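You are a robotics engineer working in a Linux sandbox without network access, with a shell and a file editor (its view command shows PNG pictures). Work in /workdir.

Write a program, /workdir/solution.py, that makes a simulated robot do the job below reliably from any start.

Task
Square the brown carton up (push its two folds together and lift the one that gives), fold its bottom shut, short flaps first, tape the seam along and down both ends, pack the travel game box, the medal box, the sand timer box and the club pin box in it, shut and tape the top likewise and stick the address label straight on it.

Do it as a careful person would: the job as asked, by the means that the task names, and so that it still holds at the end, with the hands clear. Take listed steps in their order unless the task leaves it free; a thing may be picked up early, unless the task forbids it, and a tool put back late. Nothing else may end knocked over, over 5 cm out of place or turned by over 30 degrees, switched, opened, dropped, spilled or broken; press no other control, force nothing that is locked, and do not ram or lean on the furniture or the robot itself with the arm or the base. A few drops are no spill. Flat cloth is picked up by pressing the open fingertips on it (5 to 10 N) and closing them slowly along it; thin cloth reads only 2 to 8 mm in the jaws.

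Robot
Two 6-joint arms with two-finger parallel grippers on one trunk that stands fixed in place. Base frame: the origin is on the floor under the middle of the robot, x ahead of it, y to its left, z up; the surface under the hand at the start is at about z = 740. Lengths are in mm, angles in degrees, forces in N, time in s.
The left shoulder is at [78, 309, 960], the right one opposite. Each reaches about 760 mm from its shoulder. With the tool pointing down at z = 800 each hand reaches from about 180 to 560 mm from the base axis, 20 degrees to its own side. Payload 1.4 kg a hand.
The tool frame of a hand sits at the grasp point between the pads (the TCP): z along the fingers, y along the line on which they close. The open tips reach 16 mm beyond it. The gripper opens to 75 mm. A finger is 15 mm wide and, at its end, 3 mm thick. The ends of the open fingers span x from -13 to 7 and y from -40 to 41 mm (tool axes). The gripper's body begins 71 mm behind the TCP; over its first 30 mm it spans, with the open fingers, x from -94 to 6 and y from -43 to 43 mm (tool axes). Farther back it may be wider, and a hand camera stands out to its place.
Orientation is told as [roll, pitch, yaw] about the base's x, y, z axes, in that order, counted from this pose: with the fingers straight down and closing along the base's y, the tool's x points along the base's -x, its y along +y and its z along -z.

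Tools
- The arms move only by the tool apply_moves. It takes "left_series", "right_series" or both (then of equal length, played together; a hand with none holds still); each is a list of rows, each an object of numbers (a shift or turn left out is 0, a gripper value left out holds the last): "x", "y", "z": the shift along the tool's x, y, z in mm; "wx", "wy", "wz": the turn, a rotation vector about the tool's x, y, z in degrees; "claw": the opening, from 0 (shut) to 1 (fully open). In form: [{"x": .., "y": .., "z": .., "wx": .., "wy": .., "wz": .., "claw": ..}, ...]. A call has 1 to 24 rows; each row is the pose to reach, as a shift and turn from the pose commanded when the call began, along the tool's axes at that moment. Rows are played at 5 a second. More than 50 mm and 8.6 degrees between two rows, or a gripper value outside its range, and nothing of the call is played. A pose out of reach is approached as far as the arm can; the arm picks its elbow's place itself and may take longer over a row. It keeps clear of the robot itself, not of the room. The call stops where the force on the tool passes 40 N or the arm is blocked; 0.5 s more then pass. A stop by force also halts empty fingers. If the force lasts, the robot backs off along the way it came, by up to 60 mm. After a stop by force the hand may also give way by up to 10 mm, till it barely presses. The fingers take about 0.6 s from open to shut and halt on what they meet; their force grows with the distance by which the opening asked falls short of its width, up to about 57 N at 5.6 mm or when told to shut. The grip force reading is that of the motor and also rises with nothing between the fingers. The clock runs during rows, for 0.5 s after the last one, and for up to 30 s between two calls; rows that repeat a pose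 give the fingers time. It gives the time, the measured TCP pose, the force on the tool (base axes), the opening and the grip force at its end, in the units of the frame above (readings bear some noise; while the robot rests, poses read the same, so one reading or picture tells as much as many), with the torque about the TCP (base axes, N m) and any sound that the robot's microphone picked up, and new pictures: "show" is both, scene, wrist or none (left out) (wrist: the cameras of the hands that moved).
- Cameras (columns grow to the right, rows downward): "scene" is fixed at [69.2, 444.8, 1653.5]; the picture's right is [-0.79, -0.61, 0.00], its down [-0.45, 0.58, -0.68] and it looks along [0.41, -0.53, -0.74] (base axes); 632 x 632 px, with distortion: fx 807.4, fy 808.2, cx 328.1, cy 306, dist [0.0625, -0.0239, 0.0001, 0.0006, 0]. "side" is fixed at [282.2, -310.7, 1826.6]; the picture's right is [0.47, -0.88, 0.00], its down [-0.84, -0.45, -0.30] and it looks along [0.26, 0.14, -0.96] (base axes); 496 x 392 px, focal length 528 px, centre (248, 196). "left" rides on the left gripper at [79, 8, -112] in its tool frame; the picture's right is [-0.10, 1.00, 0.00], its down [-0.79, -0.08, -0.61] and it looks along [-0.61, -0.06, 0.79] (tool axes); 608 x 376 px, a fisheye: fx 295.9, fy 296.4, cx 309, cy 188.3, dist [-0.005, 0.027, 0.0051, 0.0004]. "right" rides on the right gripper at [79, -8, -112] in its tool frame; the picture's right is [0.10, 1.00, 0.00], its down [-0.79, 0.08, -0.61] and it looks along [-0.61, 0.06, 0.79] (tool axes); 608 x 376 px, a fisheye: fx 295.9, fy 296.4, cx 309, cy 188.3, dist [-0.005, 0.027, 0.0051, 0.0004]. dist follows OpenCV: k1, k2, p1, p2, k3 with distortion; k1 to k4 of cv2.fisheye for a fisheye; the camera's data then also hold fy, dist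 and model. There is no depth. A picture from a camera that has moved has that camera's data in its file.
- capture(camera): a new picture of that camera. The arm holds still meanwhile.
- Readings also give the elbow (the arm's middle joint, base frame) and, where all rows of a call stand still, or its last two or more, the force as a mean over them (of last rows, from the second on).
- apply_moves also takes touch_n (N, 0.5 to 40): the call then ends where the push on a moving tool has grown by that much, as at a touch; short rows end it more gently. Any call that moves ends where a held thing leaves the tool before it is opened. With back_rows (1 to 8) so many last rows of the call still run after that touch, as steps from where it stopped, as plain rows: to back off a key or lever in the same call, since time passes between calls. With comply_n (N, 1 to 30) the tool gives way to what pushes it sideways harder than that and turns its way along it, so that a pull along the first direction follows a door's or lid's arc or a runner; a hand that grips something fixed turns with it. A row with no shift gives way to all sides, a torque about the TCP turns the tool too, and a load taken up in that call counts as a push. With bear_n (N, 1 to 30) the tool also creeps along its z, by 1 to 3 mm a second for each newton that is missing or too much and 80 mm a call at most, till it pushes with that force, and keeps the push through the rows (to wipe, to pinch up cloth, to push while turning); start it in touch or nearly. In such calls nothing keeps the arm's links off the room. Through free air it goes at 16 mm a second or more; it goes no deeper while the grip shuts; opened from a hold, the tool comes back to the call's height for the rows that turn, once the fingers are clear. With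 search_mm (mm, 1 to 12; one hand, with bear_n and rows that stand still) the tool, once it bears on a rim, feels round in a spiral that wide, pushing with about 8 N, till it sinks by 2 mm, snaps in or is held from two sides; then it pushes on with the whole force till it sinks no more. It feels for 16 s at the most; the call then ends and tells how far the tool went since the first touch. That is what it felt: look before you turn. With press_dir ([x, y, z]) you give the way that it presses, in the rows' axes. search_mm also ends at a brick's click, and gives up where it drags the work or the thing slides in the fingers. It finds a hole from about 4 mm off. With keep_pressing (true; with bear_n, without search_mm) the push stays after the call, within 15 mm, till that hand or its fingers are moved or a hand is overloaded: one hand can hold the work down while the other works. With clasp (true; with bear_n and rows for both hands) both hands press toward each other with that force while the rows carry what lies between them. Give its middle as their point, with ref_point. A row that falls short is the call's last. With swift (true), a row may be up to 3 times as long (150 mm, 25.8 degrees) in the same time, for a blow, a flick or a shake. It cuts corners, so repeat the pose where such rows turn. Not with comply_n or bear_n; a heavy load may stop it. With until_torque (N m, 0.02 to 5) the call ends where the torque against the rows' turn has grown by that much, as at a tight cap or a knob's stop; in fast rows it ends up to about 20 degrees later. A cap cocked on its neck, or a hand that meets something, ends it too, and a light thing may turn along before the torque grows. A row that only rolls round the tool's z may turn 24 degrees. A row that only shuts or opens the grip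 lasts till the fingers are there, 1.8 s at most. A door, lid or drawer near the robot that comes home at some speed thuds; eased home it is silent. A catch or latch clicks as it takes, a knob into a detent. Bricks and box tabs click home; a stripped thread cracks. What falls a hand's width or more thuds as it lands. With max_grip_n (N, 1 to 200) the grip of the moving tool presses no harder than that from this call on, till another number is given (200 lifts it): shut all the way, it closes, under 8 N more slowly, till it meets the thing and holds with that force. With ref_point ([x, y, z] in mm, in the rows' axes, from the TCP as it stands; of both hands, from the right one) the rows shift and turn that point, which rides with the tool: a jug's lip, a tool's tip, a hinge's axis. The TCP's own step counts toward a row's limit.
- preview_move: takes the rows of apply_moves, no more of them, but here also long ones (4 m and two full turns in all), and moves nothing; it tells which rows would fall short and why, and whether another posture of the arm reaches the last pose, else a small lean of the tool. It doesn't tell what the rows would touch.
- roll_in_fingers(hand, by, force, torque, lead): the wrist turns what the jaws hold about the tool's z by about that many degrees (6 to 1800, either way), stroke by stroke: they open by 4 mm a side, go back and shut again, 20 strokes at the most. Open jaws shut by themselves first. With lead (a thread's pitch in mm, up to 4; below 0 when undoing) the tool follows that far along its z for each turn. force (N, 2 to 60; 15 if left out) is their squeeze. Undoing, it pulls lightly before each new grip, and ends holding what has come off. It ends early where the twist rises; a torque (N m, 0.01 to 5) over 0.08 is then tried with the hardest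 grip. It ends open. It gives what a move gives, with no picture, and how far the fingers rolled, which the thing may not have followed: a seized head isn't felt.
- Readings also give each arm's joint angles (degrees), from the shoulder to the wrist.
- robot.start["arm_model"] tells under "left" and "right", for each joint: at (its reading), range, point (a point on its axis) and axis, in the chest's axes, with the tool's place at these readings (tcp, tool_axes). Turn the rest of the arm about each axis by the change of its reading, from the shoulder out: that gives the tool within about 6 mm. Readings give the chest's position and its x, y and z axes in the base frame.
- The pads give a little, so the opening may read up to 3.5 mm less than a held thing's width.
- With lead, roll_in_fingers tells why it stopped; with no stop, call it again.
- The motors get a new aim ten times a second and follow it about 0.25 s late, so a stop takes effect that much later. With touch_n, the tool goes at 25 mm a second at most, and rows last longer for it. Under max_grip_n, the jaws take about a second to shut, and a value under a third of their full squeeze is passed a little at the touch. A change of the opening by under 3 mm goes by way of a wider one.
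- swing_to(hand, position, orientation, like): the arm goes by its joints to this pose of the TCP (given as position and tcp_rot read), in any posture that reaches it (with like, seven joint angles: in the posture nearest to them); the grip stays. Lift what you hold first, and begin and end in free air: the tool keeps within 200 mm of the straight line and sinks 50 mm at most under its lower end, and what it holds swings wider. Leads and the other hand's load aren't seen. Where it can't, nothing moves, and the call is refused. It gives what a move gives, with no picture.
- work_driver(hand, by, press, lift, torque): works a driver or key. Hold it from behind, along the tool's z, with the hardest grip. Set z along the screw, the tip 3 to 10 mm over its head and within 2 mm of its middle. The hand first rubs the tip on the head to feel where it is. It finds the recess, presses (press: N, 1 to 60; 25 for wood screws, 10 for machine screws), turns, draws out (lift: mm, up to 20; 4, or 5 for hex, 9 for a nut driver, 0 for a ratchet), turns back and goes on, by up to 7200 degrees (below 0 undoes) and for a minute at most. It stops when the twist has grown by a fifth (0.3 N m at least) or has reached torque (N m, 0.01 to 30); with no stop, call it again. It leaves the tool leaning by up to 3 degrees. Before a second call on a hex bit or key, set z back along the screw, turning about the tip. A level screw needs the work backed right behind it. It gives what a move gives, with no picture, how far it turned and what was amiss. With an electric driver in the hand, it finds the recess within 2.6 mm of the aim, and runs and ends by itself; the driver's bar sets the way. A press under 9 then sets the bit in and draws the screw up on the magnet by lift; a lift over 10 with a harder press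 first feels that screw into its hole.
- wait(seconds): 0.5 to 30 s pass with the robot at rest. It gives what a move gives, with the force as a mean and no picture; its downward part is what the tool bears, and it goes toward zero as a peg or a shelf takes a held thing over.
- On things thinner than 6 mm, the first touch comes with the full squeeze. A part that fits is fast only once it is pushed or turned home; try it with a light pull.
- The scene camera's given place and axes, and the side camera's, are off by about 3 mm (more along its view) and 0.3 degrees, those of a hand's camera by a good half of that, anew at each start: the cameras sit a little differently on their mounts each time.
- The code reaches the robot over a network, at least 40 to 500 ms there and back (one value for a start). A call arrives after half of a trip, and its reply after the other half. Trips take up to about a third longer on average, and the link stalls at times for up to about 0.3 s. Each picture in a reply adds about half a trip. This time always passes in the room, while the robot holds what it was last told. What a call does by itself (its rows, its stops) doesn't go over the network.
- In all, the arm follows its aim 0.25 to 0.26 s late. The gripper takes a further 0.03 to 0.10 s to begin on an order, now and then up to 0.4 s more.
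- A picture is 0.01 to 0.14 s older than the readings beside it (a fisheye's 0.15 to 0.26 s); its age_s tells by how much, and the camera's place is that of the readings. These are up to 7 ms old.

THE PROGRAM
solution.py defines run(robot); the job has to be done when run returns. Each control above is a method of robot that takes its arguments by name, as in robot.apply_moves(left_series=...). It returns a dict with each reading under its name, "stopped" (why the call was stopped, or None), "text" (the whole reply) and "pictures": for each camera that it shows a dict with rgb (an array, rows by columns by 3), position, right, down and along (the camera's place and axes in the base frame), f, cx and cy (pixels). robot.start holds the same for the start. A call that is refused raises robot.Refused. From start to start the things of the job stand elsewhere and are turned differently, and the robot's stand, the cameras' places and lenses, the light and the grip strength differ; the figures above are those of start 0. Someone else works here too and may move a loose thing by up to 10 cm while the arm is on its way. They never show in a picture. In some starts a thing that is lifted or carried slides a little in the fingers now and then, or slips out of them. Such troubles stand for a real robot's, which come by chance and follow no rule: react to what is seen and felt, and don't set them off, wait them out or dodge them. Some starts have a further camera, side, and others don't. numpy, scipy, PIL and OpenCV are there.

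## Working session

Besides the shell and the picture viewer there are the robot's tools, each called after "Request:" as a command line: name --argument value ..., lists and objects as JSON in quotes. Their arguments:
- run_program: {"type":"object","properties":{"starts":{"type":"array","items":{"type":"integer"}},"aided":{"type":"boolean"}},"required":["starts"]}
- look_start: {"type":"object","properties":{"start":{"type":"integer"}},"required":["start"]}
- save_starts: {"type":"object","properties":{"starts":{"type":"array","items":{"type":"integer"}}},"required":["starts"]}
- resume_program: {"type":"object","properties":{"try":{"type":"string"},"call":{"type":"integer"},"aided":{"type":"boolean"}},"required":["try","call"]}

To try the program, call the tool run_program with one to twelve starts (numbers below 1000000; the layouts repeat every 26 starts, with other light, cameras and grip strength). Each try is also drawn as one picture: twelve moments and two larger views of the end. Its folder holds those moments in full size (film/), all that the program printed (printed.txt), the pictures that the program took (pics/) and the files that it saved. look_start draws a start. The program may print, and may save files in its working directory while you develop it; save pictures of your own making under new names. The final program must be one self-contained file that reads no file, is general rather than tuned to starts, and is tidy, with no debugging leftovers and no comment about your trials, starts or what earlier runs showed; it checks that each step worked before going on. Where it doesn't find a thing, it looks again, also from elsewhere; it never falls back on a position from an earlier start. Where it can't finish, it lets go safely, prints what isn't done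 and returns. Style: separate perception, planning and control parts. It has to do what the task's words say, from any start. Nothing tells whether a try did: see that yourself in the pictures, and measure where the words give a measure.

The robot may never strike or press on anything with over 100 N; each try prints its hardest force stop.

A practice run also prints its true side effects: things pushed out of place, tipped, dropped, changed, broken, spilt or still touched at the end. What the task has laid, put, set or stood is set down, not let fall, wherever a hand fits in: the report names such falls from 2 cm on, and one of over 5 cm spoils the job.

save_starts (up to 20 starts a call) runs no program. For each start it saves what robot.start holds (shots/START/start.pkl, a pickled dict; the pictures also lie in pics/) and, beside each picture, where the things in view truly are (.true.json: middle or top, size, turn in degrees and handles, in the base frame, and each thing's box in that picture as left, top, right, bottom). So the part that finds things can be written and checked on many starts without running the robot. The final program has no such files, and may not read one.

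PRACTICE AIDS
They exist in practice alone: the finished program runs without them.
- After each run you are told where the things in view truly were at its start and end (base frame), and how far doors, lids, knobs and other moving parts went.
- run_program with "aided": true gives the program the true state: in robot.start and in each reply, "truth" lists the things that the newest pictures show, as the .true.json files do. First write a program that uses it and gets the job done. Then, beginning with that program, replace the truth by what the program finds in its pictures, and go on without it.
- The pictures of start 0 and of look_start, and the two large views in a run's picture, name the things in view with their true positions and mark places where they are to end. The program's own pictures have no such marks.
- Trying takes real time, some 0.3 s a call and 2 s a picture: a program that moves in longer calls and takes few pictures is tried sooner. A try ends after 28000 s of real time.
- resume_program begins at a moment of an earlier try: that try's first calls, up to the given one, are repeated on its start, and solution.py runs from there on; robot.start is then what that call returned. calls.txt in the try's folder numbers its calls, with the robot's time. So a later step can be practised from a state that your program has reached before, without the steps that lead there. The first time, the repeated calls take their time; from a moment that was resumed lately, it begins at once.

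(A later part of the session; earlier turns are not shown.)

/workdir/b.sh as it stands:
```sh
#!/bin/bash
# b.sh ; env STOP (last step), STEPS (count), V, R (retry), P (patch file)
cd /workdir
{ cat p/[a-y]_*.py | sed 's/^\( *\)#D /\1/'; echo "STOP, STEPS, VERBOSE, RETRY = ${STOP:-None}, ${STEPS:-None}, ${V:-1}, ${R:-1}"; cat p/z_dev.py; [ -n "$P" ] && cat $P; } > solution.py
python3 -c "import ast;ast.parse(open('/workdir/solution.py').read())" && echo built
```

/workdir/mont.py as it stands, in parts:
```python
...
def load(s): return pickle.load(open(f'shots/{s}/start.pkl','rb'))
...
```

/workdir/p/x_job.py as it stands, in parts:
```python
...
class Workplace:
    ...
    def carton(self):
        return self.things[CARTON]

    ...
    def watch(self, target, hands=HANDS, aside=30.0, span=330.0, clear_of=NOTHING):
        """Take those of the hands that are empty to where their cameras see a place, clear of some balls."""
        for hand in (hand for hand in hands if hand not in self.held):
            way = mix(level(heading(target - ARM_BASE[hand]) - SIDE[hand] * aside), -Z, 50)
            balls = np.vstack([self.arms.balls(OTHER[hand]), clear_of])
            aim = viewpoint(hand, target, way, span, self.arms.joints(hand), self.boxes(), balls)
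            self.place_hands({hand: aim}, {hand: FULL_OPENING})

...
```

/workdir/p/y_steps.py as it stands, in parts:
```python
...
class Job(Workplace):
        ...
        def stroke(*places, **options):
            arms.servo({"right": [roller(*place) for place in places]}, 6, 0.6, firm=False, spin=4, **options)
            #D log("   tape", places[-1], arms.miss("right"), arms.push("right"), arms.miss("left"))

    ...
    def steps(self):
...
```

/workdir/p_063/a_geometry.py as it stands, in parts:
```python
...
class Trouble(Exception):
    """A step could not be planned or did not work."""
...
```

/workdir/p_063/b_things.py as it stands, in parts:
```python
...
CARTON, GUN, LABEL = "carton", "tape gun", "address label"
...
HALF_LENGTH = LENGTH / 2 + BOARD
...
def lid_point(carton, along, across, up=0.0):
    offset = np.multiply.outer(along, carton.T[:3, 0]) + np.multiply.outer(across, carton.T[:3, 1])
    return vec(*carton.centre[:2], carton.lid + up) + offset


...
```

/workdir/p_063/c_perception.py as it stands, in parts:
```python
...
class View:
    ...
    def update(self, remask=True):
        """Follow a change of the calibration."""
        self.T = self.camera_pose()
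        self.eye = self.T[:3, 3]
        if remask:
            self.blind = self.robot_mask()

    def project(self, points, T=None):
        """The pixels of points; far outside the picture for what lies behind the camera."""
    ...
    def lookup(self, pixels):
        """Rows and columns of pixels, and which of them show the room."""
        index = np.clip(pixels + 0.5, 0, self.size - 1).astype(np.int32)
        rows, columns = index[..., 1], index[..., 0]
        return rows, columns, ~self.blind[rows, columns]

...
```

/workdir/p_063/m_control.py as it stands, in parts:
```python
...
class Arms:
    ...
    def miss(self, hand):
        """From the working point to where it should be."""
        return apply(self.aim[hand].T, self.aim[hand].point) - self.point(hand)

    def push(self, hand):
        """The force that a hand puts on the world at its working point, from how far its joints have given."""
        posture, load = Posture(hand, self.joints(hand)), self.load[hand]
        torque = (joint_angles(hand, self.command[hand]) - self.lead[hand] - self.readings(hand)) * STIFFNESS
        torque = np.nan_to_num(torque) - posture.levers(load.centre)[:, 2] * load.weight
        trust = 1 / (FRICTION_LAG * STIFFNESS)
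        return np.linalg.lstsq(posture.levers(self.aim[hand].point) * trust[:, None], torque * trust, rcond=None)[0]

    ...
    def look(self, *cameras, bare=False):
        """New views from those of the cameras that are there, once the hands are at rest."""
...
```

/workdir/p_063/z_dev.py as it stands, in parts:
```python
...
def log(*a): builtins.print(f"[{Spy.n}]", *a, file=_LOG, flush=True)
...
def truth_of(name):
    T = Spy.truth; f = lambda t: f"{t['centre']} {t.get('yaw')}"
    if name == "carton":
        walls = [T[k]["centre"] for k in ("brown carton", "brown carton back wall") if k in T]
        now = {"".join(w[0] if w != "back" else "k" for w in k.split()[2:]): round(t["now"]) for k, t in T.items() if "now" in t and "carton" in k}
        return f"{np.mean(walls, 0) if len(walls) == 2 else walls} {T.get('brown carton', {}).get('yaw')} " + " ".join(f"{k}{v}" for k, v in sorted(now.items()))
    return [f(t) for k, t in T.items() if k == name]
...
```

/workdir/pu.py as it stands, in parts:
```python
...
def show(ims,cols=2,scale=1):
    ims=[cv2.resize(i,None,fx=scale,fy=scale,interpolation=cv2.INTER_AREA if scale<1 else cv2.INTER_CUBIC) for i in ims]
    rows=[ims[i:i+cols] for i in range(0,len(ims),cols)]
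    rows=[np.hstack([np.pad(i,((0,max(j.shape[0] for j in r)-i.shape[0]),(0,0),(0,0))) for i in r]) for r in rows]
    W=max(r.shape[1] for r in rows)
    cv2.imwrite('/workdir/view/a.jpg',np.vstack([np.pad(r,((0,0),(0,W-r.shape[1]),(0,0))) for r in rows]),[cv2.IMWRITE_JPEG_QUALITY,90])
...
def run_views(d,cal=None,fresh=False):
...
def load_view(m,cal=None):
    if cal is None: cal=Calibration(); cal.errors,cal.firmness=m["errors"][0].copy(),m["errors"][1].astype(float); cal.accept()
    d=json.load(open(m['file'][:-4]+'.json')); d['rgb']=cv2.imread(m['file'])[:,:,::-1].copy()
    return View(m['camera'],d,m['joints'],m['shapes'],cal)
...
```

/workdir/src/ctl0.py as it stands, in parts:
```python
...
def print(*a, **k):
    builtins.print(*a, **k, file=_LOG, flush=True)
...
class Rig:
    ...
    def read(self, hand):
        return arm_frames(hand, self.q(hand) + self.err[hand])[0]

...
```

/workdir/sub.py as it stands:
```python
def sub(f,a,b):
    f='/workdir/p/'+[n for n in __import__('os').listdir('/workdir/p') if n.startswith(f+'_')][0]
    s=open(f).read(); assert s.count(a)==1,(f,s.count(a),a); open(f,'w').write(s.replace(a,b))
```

View /workdir/view/a.jpg

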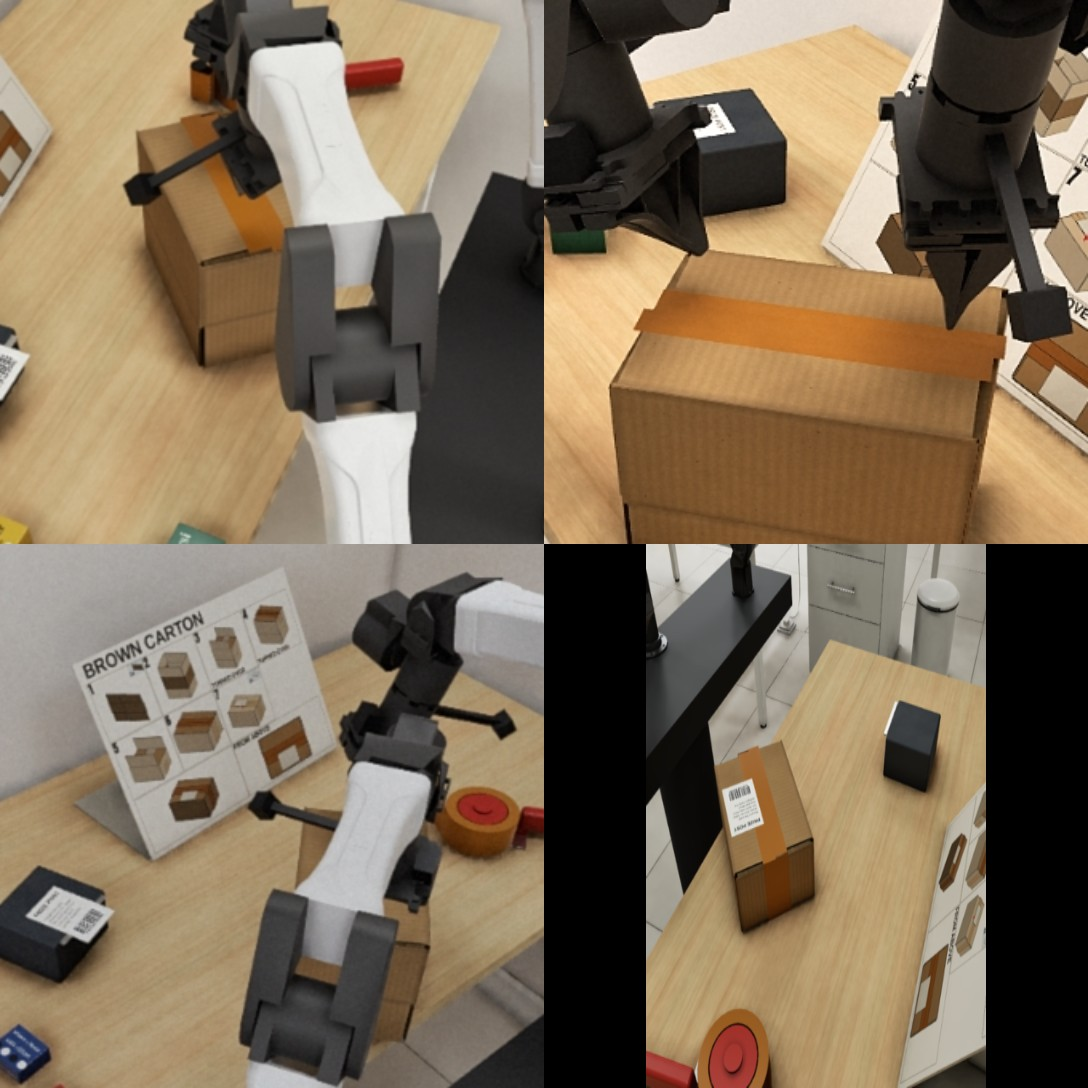

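```bash
cd /workdir; python3 - <<EOF
from pu import *
ims=[]
for s in (108,116,111):
    M=run_views('063_start%d'%s)
    S=[m for m in M if m['camera']=='scene' and m['n']>{108:480,116:455,111:400}[s]]
    print(s,[m['n'] for m in S])
    for m in (S[1],S[3],S[5],S[-1]):
        ims.append(cv2.imread(m['file'])[100:480,200:580])
show(ims,4,1)
EOF
```

```text
108 [486, 492, 499, 502, 505, 507, 513, 521, 524, 527, 529, 534, 544, 549, 566, 571, 582, 597, 601, 622, 627, 635, 641, 649, 654, 674, 678, 691, 705, 709, 728, 732, 745, 759, 763, 783, 788, 800, 812, 818, 836, 853, 858, 864, 877, 882, 896, 902, 907, 928, 943, 948, 953, 965, 970, 1017, 1019, 1034, 1050, 1055, 1066, 1070, 1091, 1093]
116 [460, 466, 474, 477, 480, 482, 487, 493, 496, 499, 501, 506, 516, 520, 540, 545, 556, 571, 575, 590, 594, 603, 618, 622, 634, 650, 654, 673, 678, 688, 702, 708, 726, 743, 748, 754, 767, 772, 786, 792, 800, 805, 816, 822, 827, 844, 860, 865, 871, 882, 886, 931, 933, 948, 964, 969, 980, 984, 1004, 1006]
111 [405, 411, 417, 420, 423, 425, 431, 438, 441, 444, 446, 453, 463, 467, 484, 489, 499, 514, 518, 537, 541, 552, 565, 569, 587, 591, 600, 614, 618, 635, 639, 650, 664, 669, 687, 704, 709, 715, 729, 734, 752, 760, 765, 782, 798, 803, 808, 818, 823, 873, 875, 890, 909, 914, 922, 926, 945, 947]
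```

View /workdir/view/a.jpg

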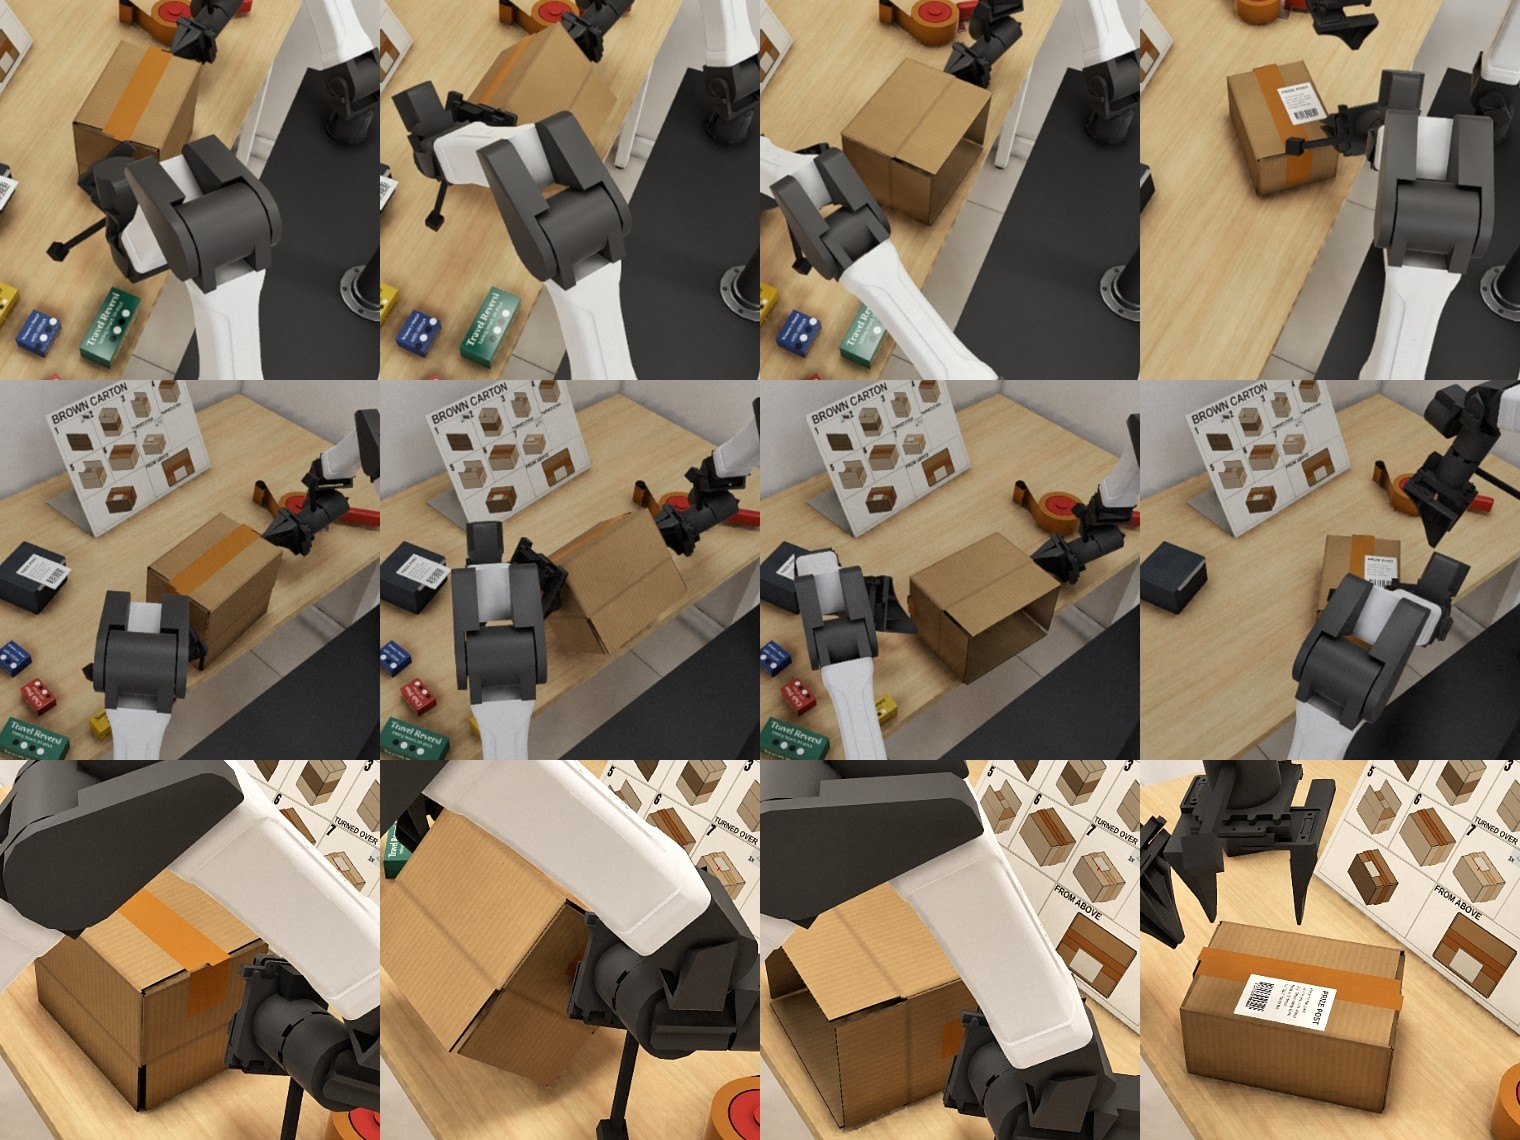

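```bash
cd /workdir; python3 - <<EOF
from pu import *
ims=[]
for s,ns,box in ((108,(507,513,521,529,549,1093),None),(116,(482,487,493,501,520,1006),None)):
    M=run_views('063_start%d'%s)
    for n in ns:
        m=[m for m in M if m['n']==n][0]
        y0,x0={108:(150,240),116:(200,300)}[s]
        ims.append(cv2.resize(cv2.imread(m['file'])[y0:y0+220,x0:x0+220],None,fx=1.7,fy=1.7,interpolation=cv2.INTER_CUBIC))
show(ims,4,1)
EOF
```

```text
(no output)
```

View /workdir/view/a.jpg

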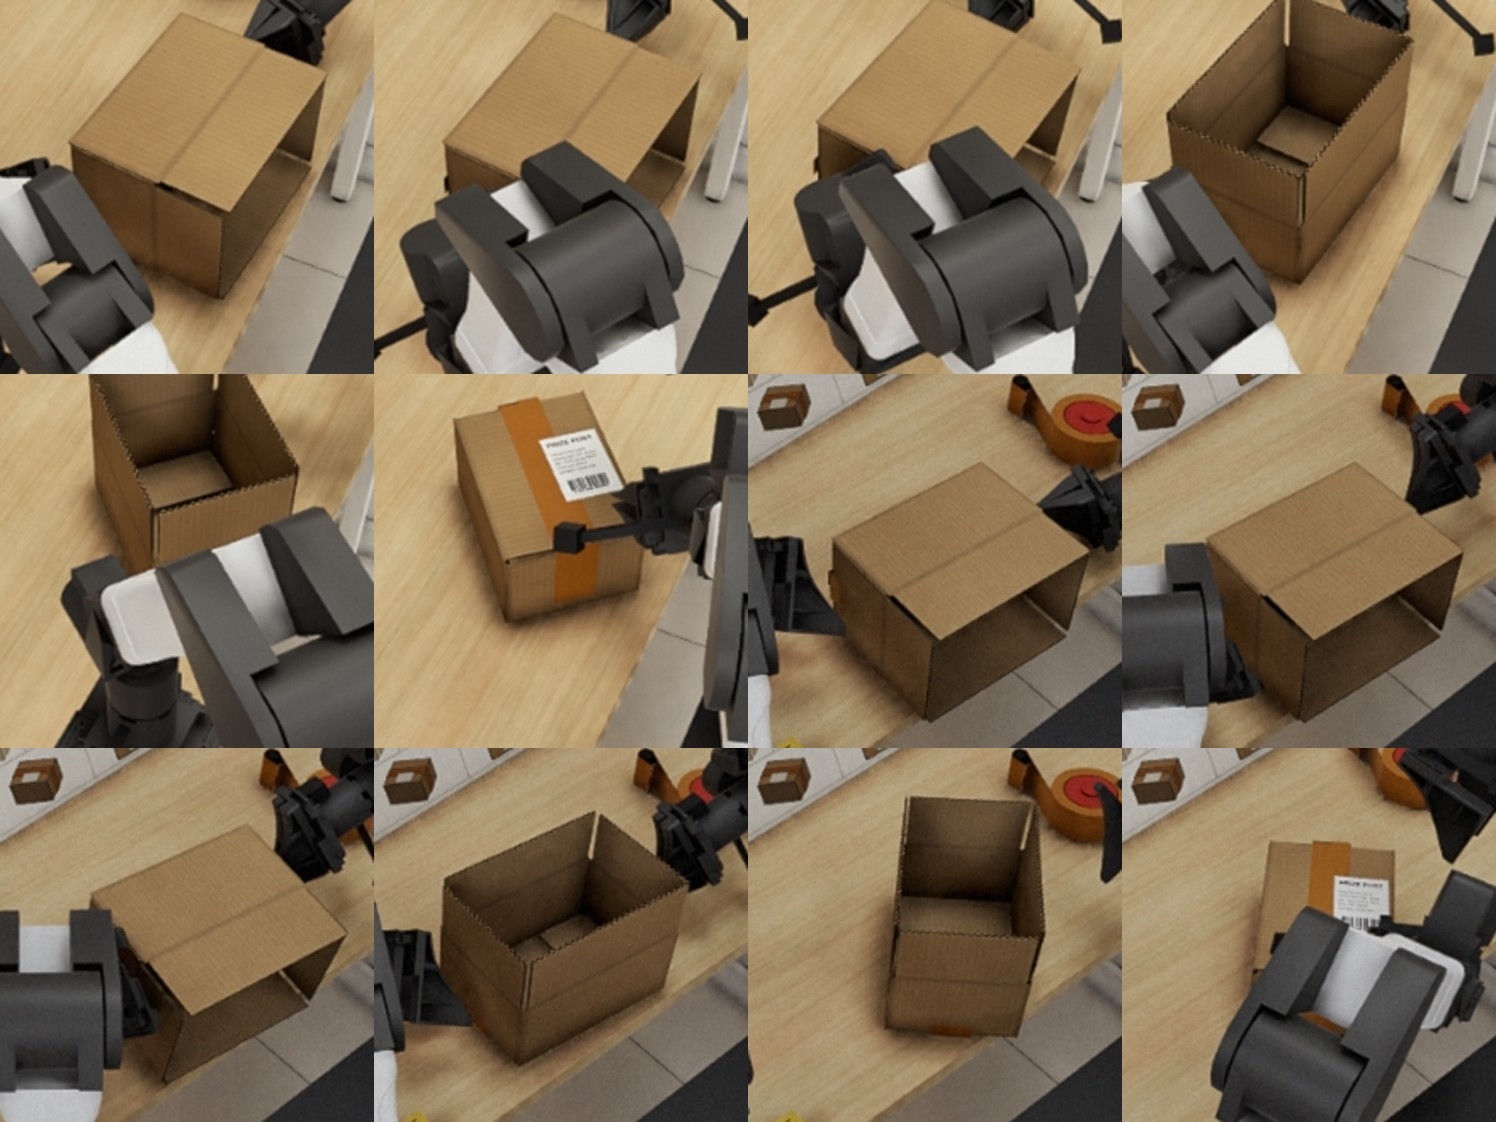

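```bash
cd /workdir
for s in 108 111 115 116; do grep -E "== [0-9]+ tape" runs/063_start$s/log.txt; done; grep -n "FORCE" p_055/e_strokes.py p_055/y_steps.py | head; grep -n "^TABLE\b\|^TABLE \|LENGTH\|^BOARD\|HEIGHT" p/*.py | head -12; cat sub.py; sed -n '/== 5 tape/,/== 6/p' runs/063_start108/log.txt | grep "  tape " | cut -c1-140 | head -22
```

```text
[368] == 5 tape the bottom t=592
[950] == 14 tape the top t=1441
[285] == 5 tape the bottom t=503
[805] == 14 tape the top t=1257
[299] == 5 tape the bottom t=581
[946] == 14 tape the top t=1654
[313] == 5 tape the bottom t=506
[867] == 14 tape the top t=1245
p_055/e_strokes.py:178:    FORCES = vec(2, 7, 20, 30, 40, 50, 60, 72, 86), vec(12, 16, 16, 13, 11, 9, 7.5, 6, 5)
p_055/e_strokes.py:202:        force = share * np.interp(skew, *self.FORCES) * way
p_055/e_strokes.py:231:    FORCE = 6.0
p_055/e_strokes.py:257:        return aim.pressing(share * self.FORCE * way + 0.5 * Z * lifted)
p_055/e_strokes.py:336:    OPENING, FORCE = 60.0, 11.5
p_055/y_steps.py:99:        first = [skew] + [angle for angle in plan.FORCES[0] if skew + 2 < angle <= plan.OPEN]
p_055/y_steps.py:112:        through([aims(angle) for angle in (*plan.FORCES[0], plan.BACKED) if angle > first[-1]], step=9)
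p_055/y_steps.py:262:        for up, force in ((45, 1), (30, 4), (15, 6), (4, 8), (0, plan.FORCE)):
p_055/y_steps.py:307:        arms.move({"left": [plan.aside(carton), plan.aside(carton, 0, plan.FORCE)]}, step=8, rest=1)
p/a_geometry.py:188:TABLE = 740.0
p/b_things.py:66:LENGTH, WIDTH, BOARD, FLAP = 220.0, 150.0, 3.5, 75.0
p/b_things.py:71:HALF_LENGTH = LENGTH / 2 + BOARD
p/b_things.py:91:        corners = [LENGTH / 2 * a * X + b * across for a, b in ((-1, -1), (1, -1), (1, 1), (-1, 1))]
p/b_things.py:154:        return np.all(np.abs(apply(inv(self.T), thing.centre)[:2]) < [LENGTH / 2, WIDTH / 2])
p/b_things.py:198:    HEIGHT, HANDLE_WIDTH, HANDLE_HEIGHT, WEIGHT, MASS_CENTRE = 29.0, 22.0, 32.0, 4.2, vec(20, 0, 0)
p/b_things.py:218:        return self.HEIGHT if self.T[2, 2] > 0.99 else super().rise
p/b_things.py:234:    HALF, HEIGHT = vec(48, 32, 0.2), 75.0
p/b_things.py:244:        return Box(self.T @ pose([33, 0, -self.HEIGHT / 2 - 0.5]), vec(61, 60, self.HEIGHT / 2))
p/c_perception.py:460:    top = TABLE + 2 * Gun.HEIGHT - 5
p/c_perception.py:471:    height = TABLE + Label.HEIGHT
p/e_strokes.py:200:        corner = vec(LENGTH / 2 + WIDTH / 2 * cos(skew), 0, WIDTH / 2 * sin(skew))
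def sub(f,a,b):
    f='/workdir/p/'+[n for n in __import__('os').listdir('/workdir/p') if n.startswith(f+'_')][0]
    s=open(f).read(); assert s.count(a)==1,(f,s.count(a),a); open(f,'w').write(s.replace(a,b))
[421]    tape (-126, -55, 0, (4.9, 0)) [-1.6 -1.  -2.9] [-2.5  4.2 -1.4] [-0.7 -1.6  1.4]
[422]    tape (-126, -30, 0, (4.9, 1)) [ 0.5  0.2 -1. ] [-2.7  4.2  0.2] [-0.7 -1.6  1.4]
[423]    tape (-124, 24, 0, (0, 1)) [-1.9  0.9 -1.3] [-0.   0.4  0.7] [-0.7 -1.6  1.4]
[425]    tape (-102, 16, 0) [ 2.7 -1.6  3.1] [-0.2 -0.   0.3] [-0.7 -1.6  1.4]
[426]    tape (-102, 12.5, 0, (0, -2.5)) [ 5.1 -0.6  1.2] [ 0.3  0.3 -2.4] [-0.7 -1.6  1.4]
[427]    tape (-102, 12.5, 0, (0, -6.5)) [ 6.  -1.4  2.1] [ 0.4  0.1 -5.3] [-0.7 -1.6  1.4]
[428]    tape (-90, np.float64(11.256959731340704), 0, (1, -6)) [ 1.2 -4.   0.4] [-0.2  0.8 -5.8] [-0.7 -1.6  1.4]
[429]    tape (-60, np.float64(11.042137909757527), 0, (1, -6)) [-1.3 -2.8  0.6] [-0.3  0.7 -6.4] [-0.7 -1.6  1.4]
[430]    tape (-20, np.float64(10.690319419682147), 0, (1, -6)) [-2.5 -1.1 -0. ] [-0.5  0.5 -5.6] [-0.7 -1.6  1.4]
[431]    tape (20, np.float64(10.692775398153596), 0, (1, -6)) [-1.6 -0.7 -0.2] [-0.4  0.6 -6.4] [-0.7 -1.6  1.9]
[434]    tape (60, np.float64(10.692775398153596), 0, (1, -6)) [ 2.3 -1.5 -0.5] [-0.1  0.7 -6.9] [0.8 1.3 0.8]
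[437]    tape (80, np.float64(10.692775398153596), 0, (1, -6)) [ 0.5 -0.7 -0.2] [-0.4  0.4 -6.1] [ 1.3 -2.3  6.4]
[438]    tape (100, np.float64(10.692775398153596), 0, (1, -6)) [-0.2  2.3 -0.3] [ 0.5  1.5 -8.1] [ 1.3 -2.3  6.4]
[439]    tape (101, 18, 0) [-5.2  3.8 -1.9] [ 0.6  0.7 -1.3] [ 0.5 -3.   6.4]
[442]    tape (104, 18, 52) [-2.   0.7  3.6] [-2.4 -0.1  1.1] [ 0.8 -2.9  6.2]
[444]    tape (132, -15, 52) [0.7 1.1 2. ] [-0.2  0.4  0.9] [ 0.5 -2.6  6. ]
[445]    tape (126, -15, 52, (-4.9, 0)) [ -7.2  15.1 -10. ] [-2.5 -3.7  0.3] [-0.  -2.5  6.5]
[446]    tape (126, -30, 52, (-4.9, -1)) [-7.4 14.3  0.4] [-2.1 -2.8  0.9] [-0.  -2.5  6.5]
[447]    tape (126, -45, 52, (-4.9, -1)) [-8.4 12.9  3.5] [-1.3 -2.6  1. ] [-0.  -2.5  6.5]
[448]    tape (126, -62, 52, (-4.9, -1)) [-8.9 12.7  4.2] [-0.7 -2.7  0.6] [-0.  -2.5  6.5]
[449]    tape (126.0, -62, 45, (-4.9, 0)) [-9.  13.2  0.6] [ 2.3 -2.5  0.6] [-0.  -2.5  6.5]
[450]    tape (126.0, -62, 40, (-4.9, 0)) [-12.2  11.4   0.3] [-0.2 -2.8  1.8] [-0.  -2.5  6.5]
```

```bash
cd /workdir; python3 - <<'EOF'
from sub import sub
sub('y','''        stroke((126, -15, 52), (126, -15, 52, (-wall, 0)))
        stroke((126, -30, 52, (-wall, -1)))
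        whole, lean = arms.sounds.count("snap") == cuts, 50
        stroke((126, -45, 52, (-wall, -1)))
        stroke((126, -62, 52, (-wall, -1)))
        while arms.sounds.rfind("snap") < arms.sounds.rfind("rip"):
            lean -= 5
            if lean < 10:
                raise Trouble("the tape does not cut")
            stroke((126 + max(0, 37 - lean) * 0.35, -62, lean, (-wall, 0)))
''','''        end, lean = 126, 50                                  # the roller's place at the far end, as it is felt
        stroke((end, -15, 52), (end, -15, 52, (-wall, 0)))
        for down in (-15, -30, -45, -62):
            whole = arms.sounds.count("snap") == cuts
            end = np.clip(end + 0.8 * arms.miss("right") @ carton.T[:3, 0], 98, 130)
            stroke((end, down, 52, (-wall, -1)))
        while arms.sounds.rfind("snap") < arms.sounds.rfind("rip"):
            lean -= 5
            if lean < 10:
                raise Trouble("the tape does not cut")
            stroke((end + max(0, 37 - lean) * 0.35, -62, lean, (-wall, 0)))
''')
sub('y','''            #D log("   tape", places[-1], arms.miss("right"), arms.push("right"), arms.miss("left"))
''','''            #D arms.look("scene"); log("   tape", np.hstack(places[-1]), arms.miss("right") @ carton.T[:3, :3], arms.push("right") @ carton.T[:3, :3], arms.miss("left") @ carton.T[:3, :3], truth_of(CARTON)[:32])
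''')
sub('y','''        self.watch(lid_point(carton, 0, 0), ["left"], aside=45, span=380)
''','''        self.watch(lid_point(carton, -HALF_LENGTH, 0), ["left"], aside=5, span=330)
''')
EOF
R=0 STEPS=1 ./b.sh
```

```text
built
```

Request:
resume_program --try "063_start108" --call 368 --aided true

```text
start 108: the program ran to its end; ended at 736 s after 116 calls; force stops 0; side effects: prize gun is still touched; picture: runs/064_start108/film.png
truly, at the start (base frame, mm): brown carton middle [421.0, -206.0, 742.0], turned -9.0 degrees; travel game box middle [501.0, 105.0, 757.0], turned -81.0 degrees; brown carton inside top [414.0, -250.0, 818.0], turned -9.0 degrees; medal box middle [407.0, 8.0, 753.0], turned -93.0 degrees; sand timer box middle [375.0, 100.0, 757.0], turned -91.0 degrees; club pin box middle [328.0, -12.0, 752.0], turned -16.0 degrees; address label middle [589.0, 47.0, 815.0], turned -87.0 degrees; brown carton left bottom flap middle [373.0, -284.0, 748.0], turned to 0.0 degrees (shut 90.0, open 0.0); brown carton front bottom flap middle [407.0, -293.0, 742.0], turned to 0.0 degrees (shut 90.0, open 0.0); brown carton left wall middle [387.0, -200.0, 748.0], turned to 2.0 degrees (shut 90.0, open 0.0); brown carton left top flap middle [400.0, -116.0, 748.0], turned to 0.0 degrees (shut 90.0, open 0.0); brown carton back bottom flap middle [555.0, -317.0, 751.0], turned to 0.0 degrees (shut 90.0, open 0.0); brown carton front top flap middle [436.0, -118.0, 742.0], turned to 0.0 degrees (shut 90.0, open 0.0); brown carton back wall middle [569.0, -230.0, 751.0], turned to 178.0 degrees (shut 90.0, open 0.0); brown carton back top flap middle [584.0, -142.0, 751.0], turned to 0.0 degrees (shut 90.0, open 0.0);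 brown carton right top flap middle [618.0, -152.0, 744.0], turned to -0.0 degrees (shut 90.0, open 0.0)
truly, at the end (base frame, mm): brown carton middle [370.0, -295.0, 866.0], turned -41.0 degrees; travel game box middle [292.0, 165.0, 757.0], turned -90.0 degrees; brown carton inside top [420.0, -237.0, 911.0], turned -41.0 degrees; medal box middle [390.0, 221.0, 753.0], turned -90.0 degrees; sand timer box middle [469.0, 219.0, 757.0], turned -90.0 degrees; club pin box middle [316.0, 300.0, 752.0], turned -30.0 degrees; address label middle [589.0, 47.0, 815.0], turned -87.0 degrees; red tape gun middle [201.0, -368.0, 996.0], turned 169.0 degrees; brown carton left bottom flap middle [366.0, -192.0, 908.0], turned to 98.0 degrees (shut 90.0, open 0.0); brown carton left wall middle [338.0, -166.0, 866.0], turned to 87.4 degrees (shut 90.0, open 0.0); brown carton front bottom flap middle [395.0, -266.0, 917.0], turned to 90.4 degrees (shut 90.0, open 0.0); brown carton back bottom flap middle [450.0, -212.0, 917.0], turned to 90.4 degrees (shut 90.0, open 0.0); brown carton back wall middle [475.0, -184.0, 866.0], turned to 92.6 degrees (shut 90.0, open 0.0); brown carton left top flap middle [338.0, -166.0, 782.0], turned to 0.2 degrees (shut 90.0, open 0.0); brown carton front top flap middle [370.0, -295.0, 778.0], turned to 0.9 degrees (shut 90.0, open 0.0); brown carton right wall middle [507.0, -313.0, 866.0], turned to 87.4 degrees (shut 90.0, open 0.0)
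truly, parts that move: brown carton left bottom flap turns from 90 (shut) to 0 (open) degrees: 0 at the start, 0 to 168.6 on the way, 98 at the end; brown carton front bottom flap turns from 90 (shut) to 0 (open) degrees: 0 at the start, -0.5 to 90.5 on the way, 90.4 at the end; brown carton left wall turns from 90 (shut) to 0 (open) degrees: 2 at the start, 2 to 135 on the way, 87.4 at the end; brown carton left top flap turns from 90 (shut) to 0 (open) degrees: 0 at the start, 0 to 0.4 on the way, 0.2 at the end; brown carton back bottom flap turns from 90 (shut) to 0 (open) degrees: 0 at the start, 0 to 90.5 on the way, 90.4 at the end; brown carton front top flap turns from 90 (shut) to 0 (open) degrees: 0 at the start, -1.8 to 1.9 on the way, 0.9 at the end; brown carton back wall turns from 90 (shut) to 0 (open) degrees: 178 at the start, 45 to 178 on the way, 92.6 at the end; brown carton back top flap turns from 90 (shut) to 0 (open) degrees: 0 at the start, -0.2 to 3.3 on the way, 0.3 at the end
all done 484 734.7
```

```bash
cd /workdir; grep -E "  tape |heard|TROUBLE|FAILED|hold" runs/064_start108/log.txt | cut -c1-150; ls runs/064_start108/pics | tail -6; python3 - <<'EOF'
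from pu import *
import glob
F=sorted(glob.glob('runs/064_start108/pics/*.png'))
show([cv2.imread(f)[:400] for f in F[-2:]],2,1)
EOF
```

```text
[404]    hold [1.7 0.6 1.8] [  0.5  -0.3 -10.3]
[424]    tape [-126.   -55.     0.     4.9    0. ] [ 0.9 -0.1 -0.1] [-4.8 -0.1 -0.3] [0.5 0.7 1.3] [ 401.5 -222.5  866. ] -49.0 fbf
[425] TEXT ['heard: rip']
[426]    tape [-126.   -30.     0.     4.9    1. ] [ 1.1  1.3 -3.5] [-4.7  0.8 -0.1] [0.5 0.7 1.3] [ 401.5 -222.5  866. ] -49.0 fbf
[427] TEXT ['heard: rip']
[428]    tape [-124   24    0    0    1] [-4.8 -1.2 -2.9] [-0.   0.9 -0.3] [0.1 0.8 1. ] [ 401.5 -222.5  866. ] -49.0 fbf
[431]    tape [-102   16    0] [-0.2  0.5  2.2] [-0.   0.2 -0.2] [0.1 0.8 1. ] [ 401.5 -222.5  866. ] -49.0 fbf
[432] TEXT ['heard: rip']
[433]    tape [-102.    12.5    0.     0.    -2.5] [0.3 3.5 1.8] [-0.   0.6 -2.3] [0.1 0.8 1. ] [ 401.5 -222.5  866. ] -49.0 fbf
[435]    tape [-102.    12.5    0.     0.    -6.5] [0.6 4.4 2.7] [-0.1  0.8 -6.3] [0.6 0.4 1.7] [ 401.5 -222.5  866. ] -49.0 fbf
[436] TEXT ['heard: rip']
[437]    tape [-90.   10.9   0.    1.   -6. ] [ 7.7 -2.1  1. ] [-0.7  0.5 -5.8] [0.6 0.4 1.7] [ 401.5 -222.5  866. ] -49.0 fbf
[438] TEXT ['heard: rip']
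[439]    tape [-60.   10.2   0.    1.   -6. ] [ 1.6 -4.   0.6] [-0.7  0.4 -6.7] [0.6 0.4 1.7] [ 401.5 -222.5  866. ] -49.0 fbf
[440] TEXT ['heard: rip']
[441]    tape [-20.    9.9   0.    1.   -6. ] [-2.  -3.1 -0.3] [-0.8  0.1 -6.4] [0.6 0.4 1.7] [ 401.5 -222.5  866. ] -49.0 fbf
[442] TEXT ['heard: rip, rip']
[443]    tape [20. 10.  0.  1. -6.] [ 1.1 -1.9  0.7] [-0.7 -0.5 -5.5] [0.6 0.4 1.7] [ 401.5 -222.5  866. ] -49.0 fbf
[446] TEXT ['heard: rip']
[447]    tape [60. 10.  0.  1. -6.] [ 4.1  0.4 -0.6] [-0.6  0.3 -6.9] [-1.3  1.3 -2.5] [ 401.5 -222.5  866. ] -49.0 fbf
[450] TEXT ['heard: rip']
[451]    tape [80. 10.  0.  1. -6.] [0.9 0.5 0.2] [-0.6  0.1 -6.5] [ 1.7 -1.7  6.5] [ 401.5 -222.5  866. ] -49.0 fbf
[452] TEXT ['heard: rip']
[453]    tape [100.  10.   0.   1.  -6.] [ 1.3  0.9 -0.5] [-0.6  0.8 -7.6] [ 1.7 -1.7  6.5] [ 401.5 -222.5  866. ] -49.0 fbf
[455]    tape [101  18   0] [-6.1 -0.2  1.3] [ 0.1  0.  -0.1] [ 1.5 -1.5  5.7] [ 401.5 -222.5  866. ] -49.0 fbf
[459]    tape [104  18  52] [-4.3 -1.3  3.1] [-2.6 -3.   1.7] [ 1.8 -0.4  6.3] [ 401.5 -222.5  866. ] -49.0 fbf
[462]    tape [132 -15  52] [-1.7  0.1  1.8] [-2.3 -2.9  1.7] [ 2.1 -0.3  6.8] [ 401.5 -222.5  866. ] -49.0 fbf
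[463] TEXT ['heard: rip']
[464]    tape [126.  -15.   52.   -4.9   0. ] [-16.    3.8  -9.1] [-1.7 -7.3  2.7] [ 1.4 -0.7  6.7] [ 407.  -227.5  866. ] -46.0 fbf
[465] TEXT ['heard: rip']
[466]    tape [113.2 -15.   52.   -4.9  -1. ] [-9.6  3.1  5.6] [ 0.5 -4.2  1.8] [ 0.6 -1.1  6.6] [ 411.5 -231.5  866. ] -45.0 fbf
[468]    tape [105.5 -30.   52.   -4.9  -1. ] [-2.5 -2.2  3.2] [ 2.8 -2.   0.7] [ 0.6 -1.1  6.6] [ 412.  -231.5  866. ] -45.0 fbf
[469] TEXT ['heard: rip']
[470]    tape [103.5 -45.   52.   -4.9  -1. ] [-1.9 -1.5  4.1] [ 2.3 -2.9  1. ] [ 0.3 -1.1  6.5] [ 413. -232.  866.] -44.0 fbf90 
[472]    tape [102.  -62.   52.   -4.9  -1. ] [-0.5 -1.2  2.1] [ 2.5 -2.5  1.2] [ 0.3 -1.1  6.5] [ 413. -232.  866.] -44.0 fbf90 
[474]    tape [102.  -62.   45.   -4.9   0. ] [-11.5   4.9  -4.9] [ 2.  -2.1  2.2] [-0.9 -1.8  6.4] [ 422.5 -239.5  866. ] -41.0 fbf
[475] TEXT ['heard: snap']
[476]    tape [102.  -62.   40.   -4.9   0. ] [-10.3   1.8  -3.5] [ 4.4  0.3 -0.3] [-0.9 -1.8  6.4] [ 422.5 -239.5  866. ] -41.0 fbf
526_left.json
526_left.png
527_scene.json
527_scene.png
528_left.json
528_left.png
```

View /workdir/view/a.jpg

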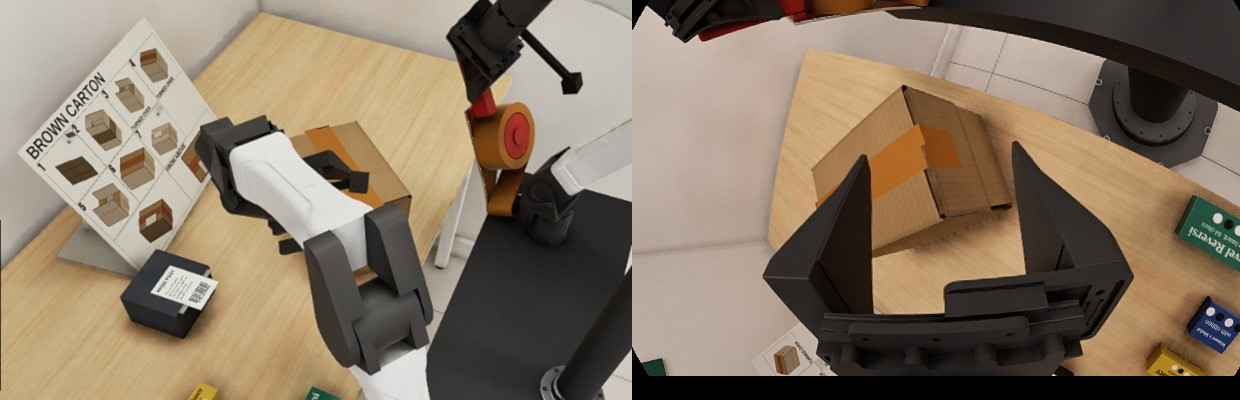

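```bash
cd /workdir; python3 - <<'EOF'
import glob,re
for f in sorted(glob.glob('runs/05[7-9]*/log.txt')+glob.glob('runs/06[0-3]*/log.txt')):
    L=open(f).read().split('\n'); out=''; snd=''
    for l in L:
        m=re.match(r"\[(\d+)\] TEXT \['heard: (.*)'\]",l)
        if m: snd+=''.join(w[0] for w in m[2].split(', ')).replace('s','S')
        m=re.match(r"\[(\d+)\]    tape \((.*?)\) \[(.*?)\]",l)
        if m:
            a=m[2].replace('np.float64(','').split(',')
            along,up=float(a[0]),float(a[1].strip(' )'))
            if along==-126 and up==-55: out+='\n  '+f[5:-8]+' near:'
            if along<-110: out+=f' {up:.0f}{snd}'+(f"({np_:s})" if (np_:=','.join(str(round(float(x))) for x in m[3].split()[:2])) and up==-30 else '')
            if along==132: out+='  far:'
            if 120<along<132: out+=f' {up:.0f}{snd}'
            snd=''
    print(out,end='')
EOF
echo; sed -n 30,60p pu.py
```

```text
  057_start78 near: -55r -30r(0,0) 24r  far: -15r -30 -45 -62 -62 -62S
  057_start84 near: -55 -30r(3,-1) 24r  far: -15r -30 -45 -62 -62 -62S
  057_start86 near: -55 -30r(2,1) 24r  far: -15r -30 -45 -62 -62 -62 -62S
  057_start86 near: -55r -30Sr(-2,-4) 24r  far: -15r -30r -45r -62Sr -62 -62S
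  058_start104 near: -55r -30r(2,1) 24r  far: -15 -30 -45 -62 -62 -62 -62 -62 -62 -62
  058_start104 near: -55r -30r(-2,1) 24r  far: -15r -30 -45 -62 -62Sr -62S
  058_start110 near: -55 -30r(6,-6) 24  far: -15 -30 -45 -62 -62 -62 -62S
  058_start125 near: -55r -30r(0,-1) 24r  far: -15r -30 -45 -62 -62 -62S
  059_start107 near: -55 -30r(-2,2) 24r  far: -15r -30 -45 -62 -62 -62S
  059_start107 near: -55r -30r(-1,-1) 24r  far: -15r -30r -45r -62Sr -62 -62rS
  059_start109 near: -55 -30r(1,0) 24r  far: -15r -30 -45 -62 -62 -62S
  059_start109 near: -55r -30r(-4,0) 24r  far: -15r -30r -45r -62Sr -62r -62S
  059_start113 near: -55 -30r(0,1) 24r  far: -15r -30r -45r -62 -62 -62S
  059_start113 near: -55r -30r(-3,-1) 24r  far: -15r -30r -45r -62Sr -62 -62rS
  063_start108 near: -55 -30r(0,0) 24r  far: -15 -30 -45 -62 -62 -62 -62S
  063_start108 near: -55r -30r(1,-5) 24r  far: -15r -30r -45r -62Sr -62r -62S
  063_start111 near: -55 -30r(0,-2) 24r  far: -15 -30 -45 -62 -62 -62 -62S
  063_start111 near: -55r -30r(-4,-1) 24r  far: -15r -30r -45 -62Sr -62 -62S
  063_start115 near: -55 -30r(-4,4) 24r  far: -15 -30 -45 -62 -62 -62 -62 -62 -62 -62
  063_start115 near: -55Sr -30r(-1,4) 24r  far: -15r -30 -45 -62 -62 -62S
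  063_start115 near: -55r -30r(-3,-1) 24r  far: -15r -30r -45r -62Sr -62 -62S
  063_start116 near: -55r -30r(-1,3) 24r  far: -15r -30 -45 -62 -62 -62S
  063_start116 near: -55r -30r(-4,1) 24r  far: -15 -30r -45 -62 -62Sr -62S
    if n not in T: return None
    t=T[n]; c=vec(*t['centre']); yaw=t['yaw']
    if n=='brown carton': c=c+75*level(yaw)
    if n=='address label': yaw+=90
    return c,yaw
def err(thing,T,n):
    if thing is None: return 'NONE'.ljust(12)
    p=true_place(T,n)
    if p is None: return '?'.ljust(12)
    d=thing.centre-p[0]; return f"{d[0]:3.0f},{d[1]:3.0f},{wrap(thing.yaw-p[1],180 if 'box' in n else 360):3.0f} "
def run_views(d,cal=None,fresh=False):
    d=glob.glob(f'/workdir/runs/{d}*')[0]; out=[]; f=open(d+'/views.pkl','rb'); metas=[]
    while True:
        try: metas.append(pickle.load(f))
        except EOFError: break
    files=sorted(p for p in glob.glob(d+'/pics/*.png') if not os.path.basename(p).startswith('000'))
    files.sort(key=lambda p:int(os.path.basename(p).split('_')[0]))
    for m,p in zip(metas,files[-len(metas):] if len(files)>=len(metas) else files):
        assert p.endswith(m['camera']+'.png'),(p,m['camera']); m['file']=p
    return metas
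def load_view(m,cal=None):
    if cal is None: cal=Calibration(); cal.errors,cal.firmness=m["errors"][0].copy(),m["errors"][1].astype(float); cal.accept()
    d=json.load(open(m['file'][:-4]+'.json')); d['rgb']=cv2.imread(m['file'])[:,:,::-1].copy()
    return View(m['camera'],d,m['joints'],m['shapes'],cal)
def cached44(s):
    o=pickle.load(open('/workdir/cache44.pkl','rb'))[s]; M=run_views(f'044_start{s}'); cal=Calibration(); cal.errors=o['err']; V=[load_view(m,cal) for m in M]
    for v,e in zip(V,o['own']): v.own_error=e; v.update()
    return V,Carton(0,0,0).changed(T=o['c']),Gun(o['g']),Label(o['l'])
def exec_dev():
    for _f in sorted(glob.glob('/workdir/p/[a-y]_*.py')): exec(compile(open(_f).read().replace('#D ',''),_f,'exec'),globals())
```

```bash
cd /workdir; grep -n "def lid_point" -A8 p/*.py | cut -c1-200; cat > t_end.py <<'EOF'
from pu import *
import re
run=sys.argv[1]; ns=eval(sys.argv[2])
M=run_views(run)
S=pickle.load(open(glob.glob(f'runs/{run}*')[0]+'/steps.pkl','rb')); st=S[min(k for k in S if k>=max(ns))][1]
def unp(o):
    if isinstance(o,tuple) and o and isinstance(o[0],str) and o[0]=="@obj":
        t=object.__new__(globals()[o[1]]); t.__dict__.update(unp(o[2])); return t
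    if isinstance(o,dict): return {k:unp(v) for k,v in o.items()}
    return o
carton=unp(st['things'][CARTON]); print(carton.centre,carton.yaw)
np.set_printoptions(precision=2,suppress=True,linewidth=200)
ims=[]
for m in M:
    if m['n'] in ns:
        v=load_view(m); im=cv2.imread(m['file'])
        down=np.arange(10,80,10.)
        for across in (-50,-36,-24,-12,0,12,24,36,50):
            P=lid_point(carton,-HALF_LENGTH+0*down,across+0*down,-down)
            r,c,seen=v.lookup(v.project(P)); print(m['camera'],across,np.where(seen,v.log[r,c,0]-v.log[r,c,2],np.nan))
            for a,b in zip(c,r): cv2.circle(im,(int(a),int(b)),1,(255,0,0),-1)
        ims.append(im[:400])
show(ims,2,1.2)
EOF
grep -n "def lookup" -A14 p/c_perception.py; OMP_NUM_THREADS=1 timeout 100 python3 t_end.py 064_start108 '[483,484]'
```

```text
p/b_things.py:189:def lid_point(carton, along, across, up=0.0):
p/b_things.py-190-    offset = np.multiply.outer(along, carton.T[:3, 0]) + np.multiply.outer(across, carton.T[:3, 1])
p/b_things.py-191-    return vec(*carton.centre[:2], carton.lid + up) + offset
p/b_things.py-192-
p/b_things.py-193-
p/b_things.py-194-class Gun(Thing):
p/b_things.py-195-    """The tape gun. It lies on its side with x toward the roller and the tape's way out on its -y side."""
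p/b_things.py-196-
p/b_things.py-197-    ROLLER, ROLLER_RADIUS = vec(141, -50, 0), 12.5
139:    def lookup(self, pixels):
140-        """Rows and columns of pixels, and which of them show the room."""
141-        index = np.clip(pixels + 0.5, 0, self.size - 1).astype(np.int32)
142-        rows, columns = index[..., 1], index[..., 0]
143-        return rows, columns, ~self.blind[rows, columns]
144-
145-    def coloured(self, colour):
146-        if colour not in self.masks:
147-            smooth = cv2.GaussianBlur(self.rgb, (0, 0), 1.0).astype(np.float32)
148-            red, green, blue = np.moveaxis(np.log(smooth + 5), -1, 0)
149-            mask = np.uint8(COLOURS[colour](red - green, blue - green, smooth.max(2)))
150-            self.masks[colour] = cv2.morphologyEx(mask, cv2.MORPH_CLOSE, np.ones((7, 7), np.uint8)) > 0
151-        return self.masks[colour]
152-
153-    def edge_distances(self):
[ 431.6 -239.3  865.5] -40.83856230785522Traceback (most recent call last):
  File "/workdir/t_end.py", line 19, in <module>
    P=lid_point(carton,-HALF_LENGTH+0*down,across+0*down,-down)
  File "/workdir/p/b_things.py", line 191, in lid_point
    return vec(*carton.centre[:2], carton.lid + up) + offset
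           ~~~^^^^^^^^^^^^^^^^^^^^^^^^^^^^^^^^^^^^^
  File "/workdir/p/a_geometry.py", line 31, in vec
    return np.array(values, float)
           ~~~~~~~~^^^^^^^^^^^^^^^
ValueError: setting an array element with a sequence. The requested array has an inhomogeneous shape after 1 dimensions. The detected shape was (3,) + inhomogeneous part.
```

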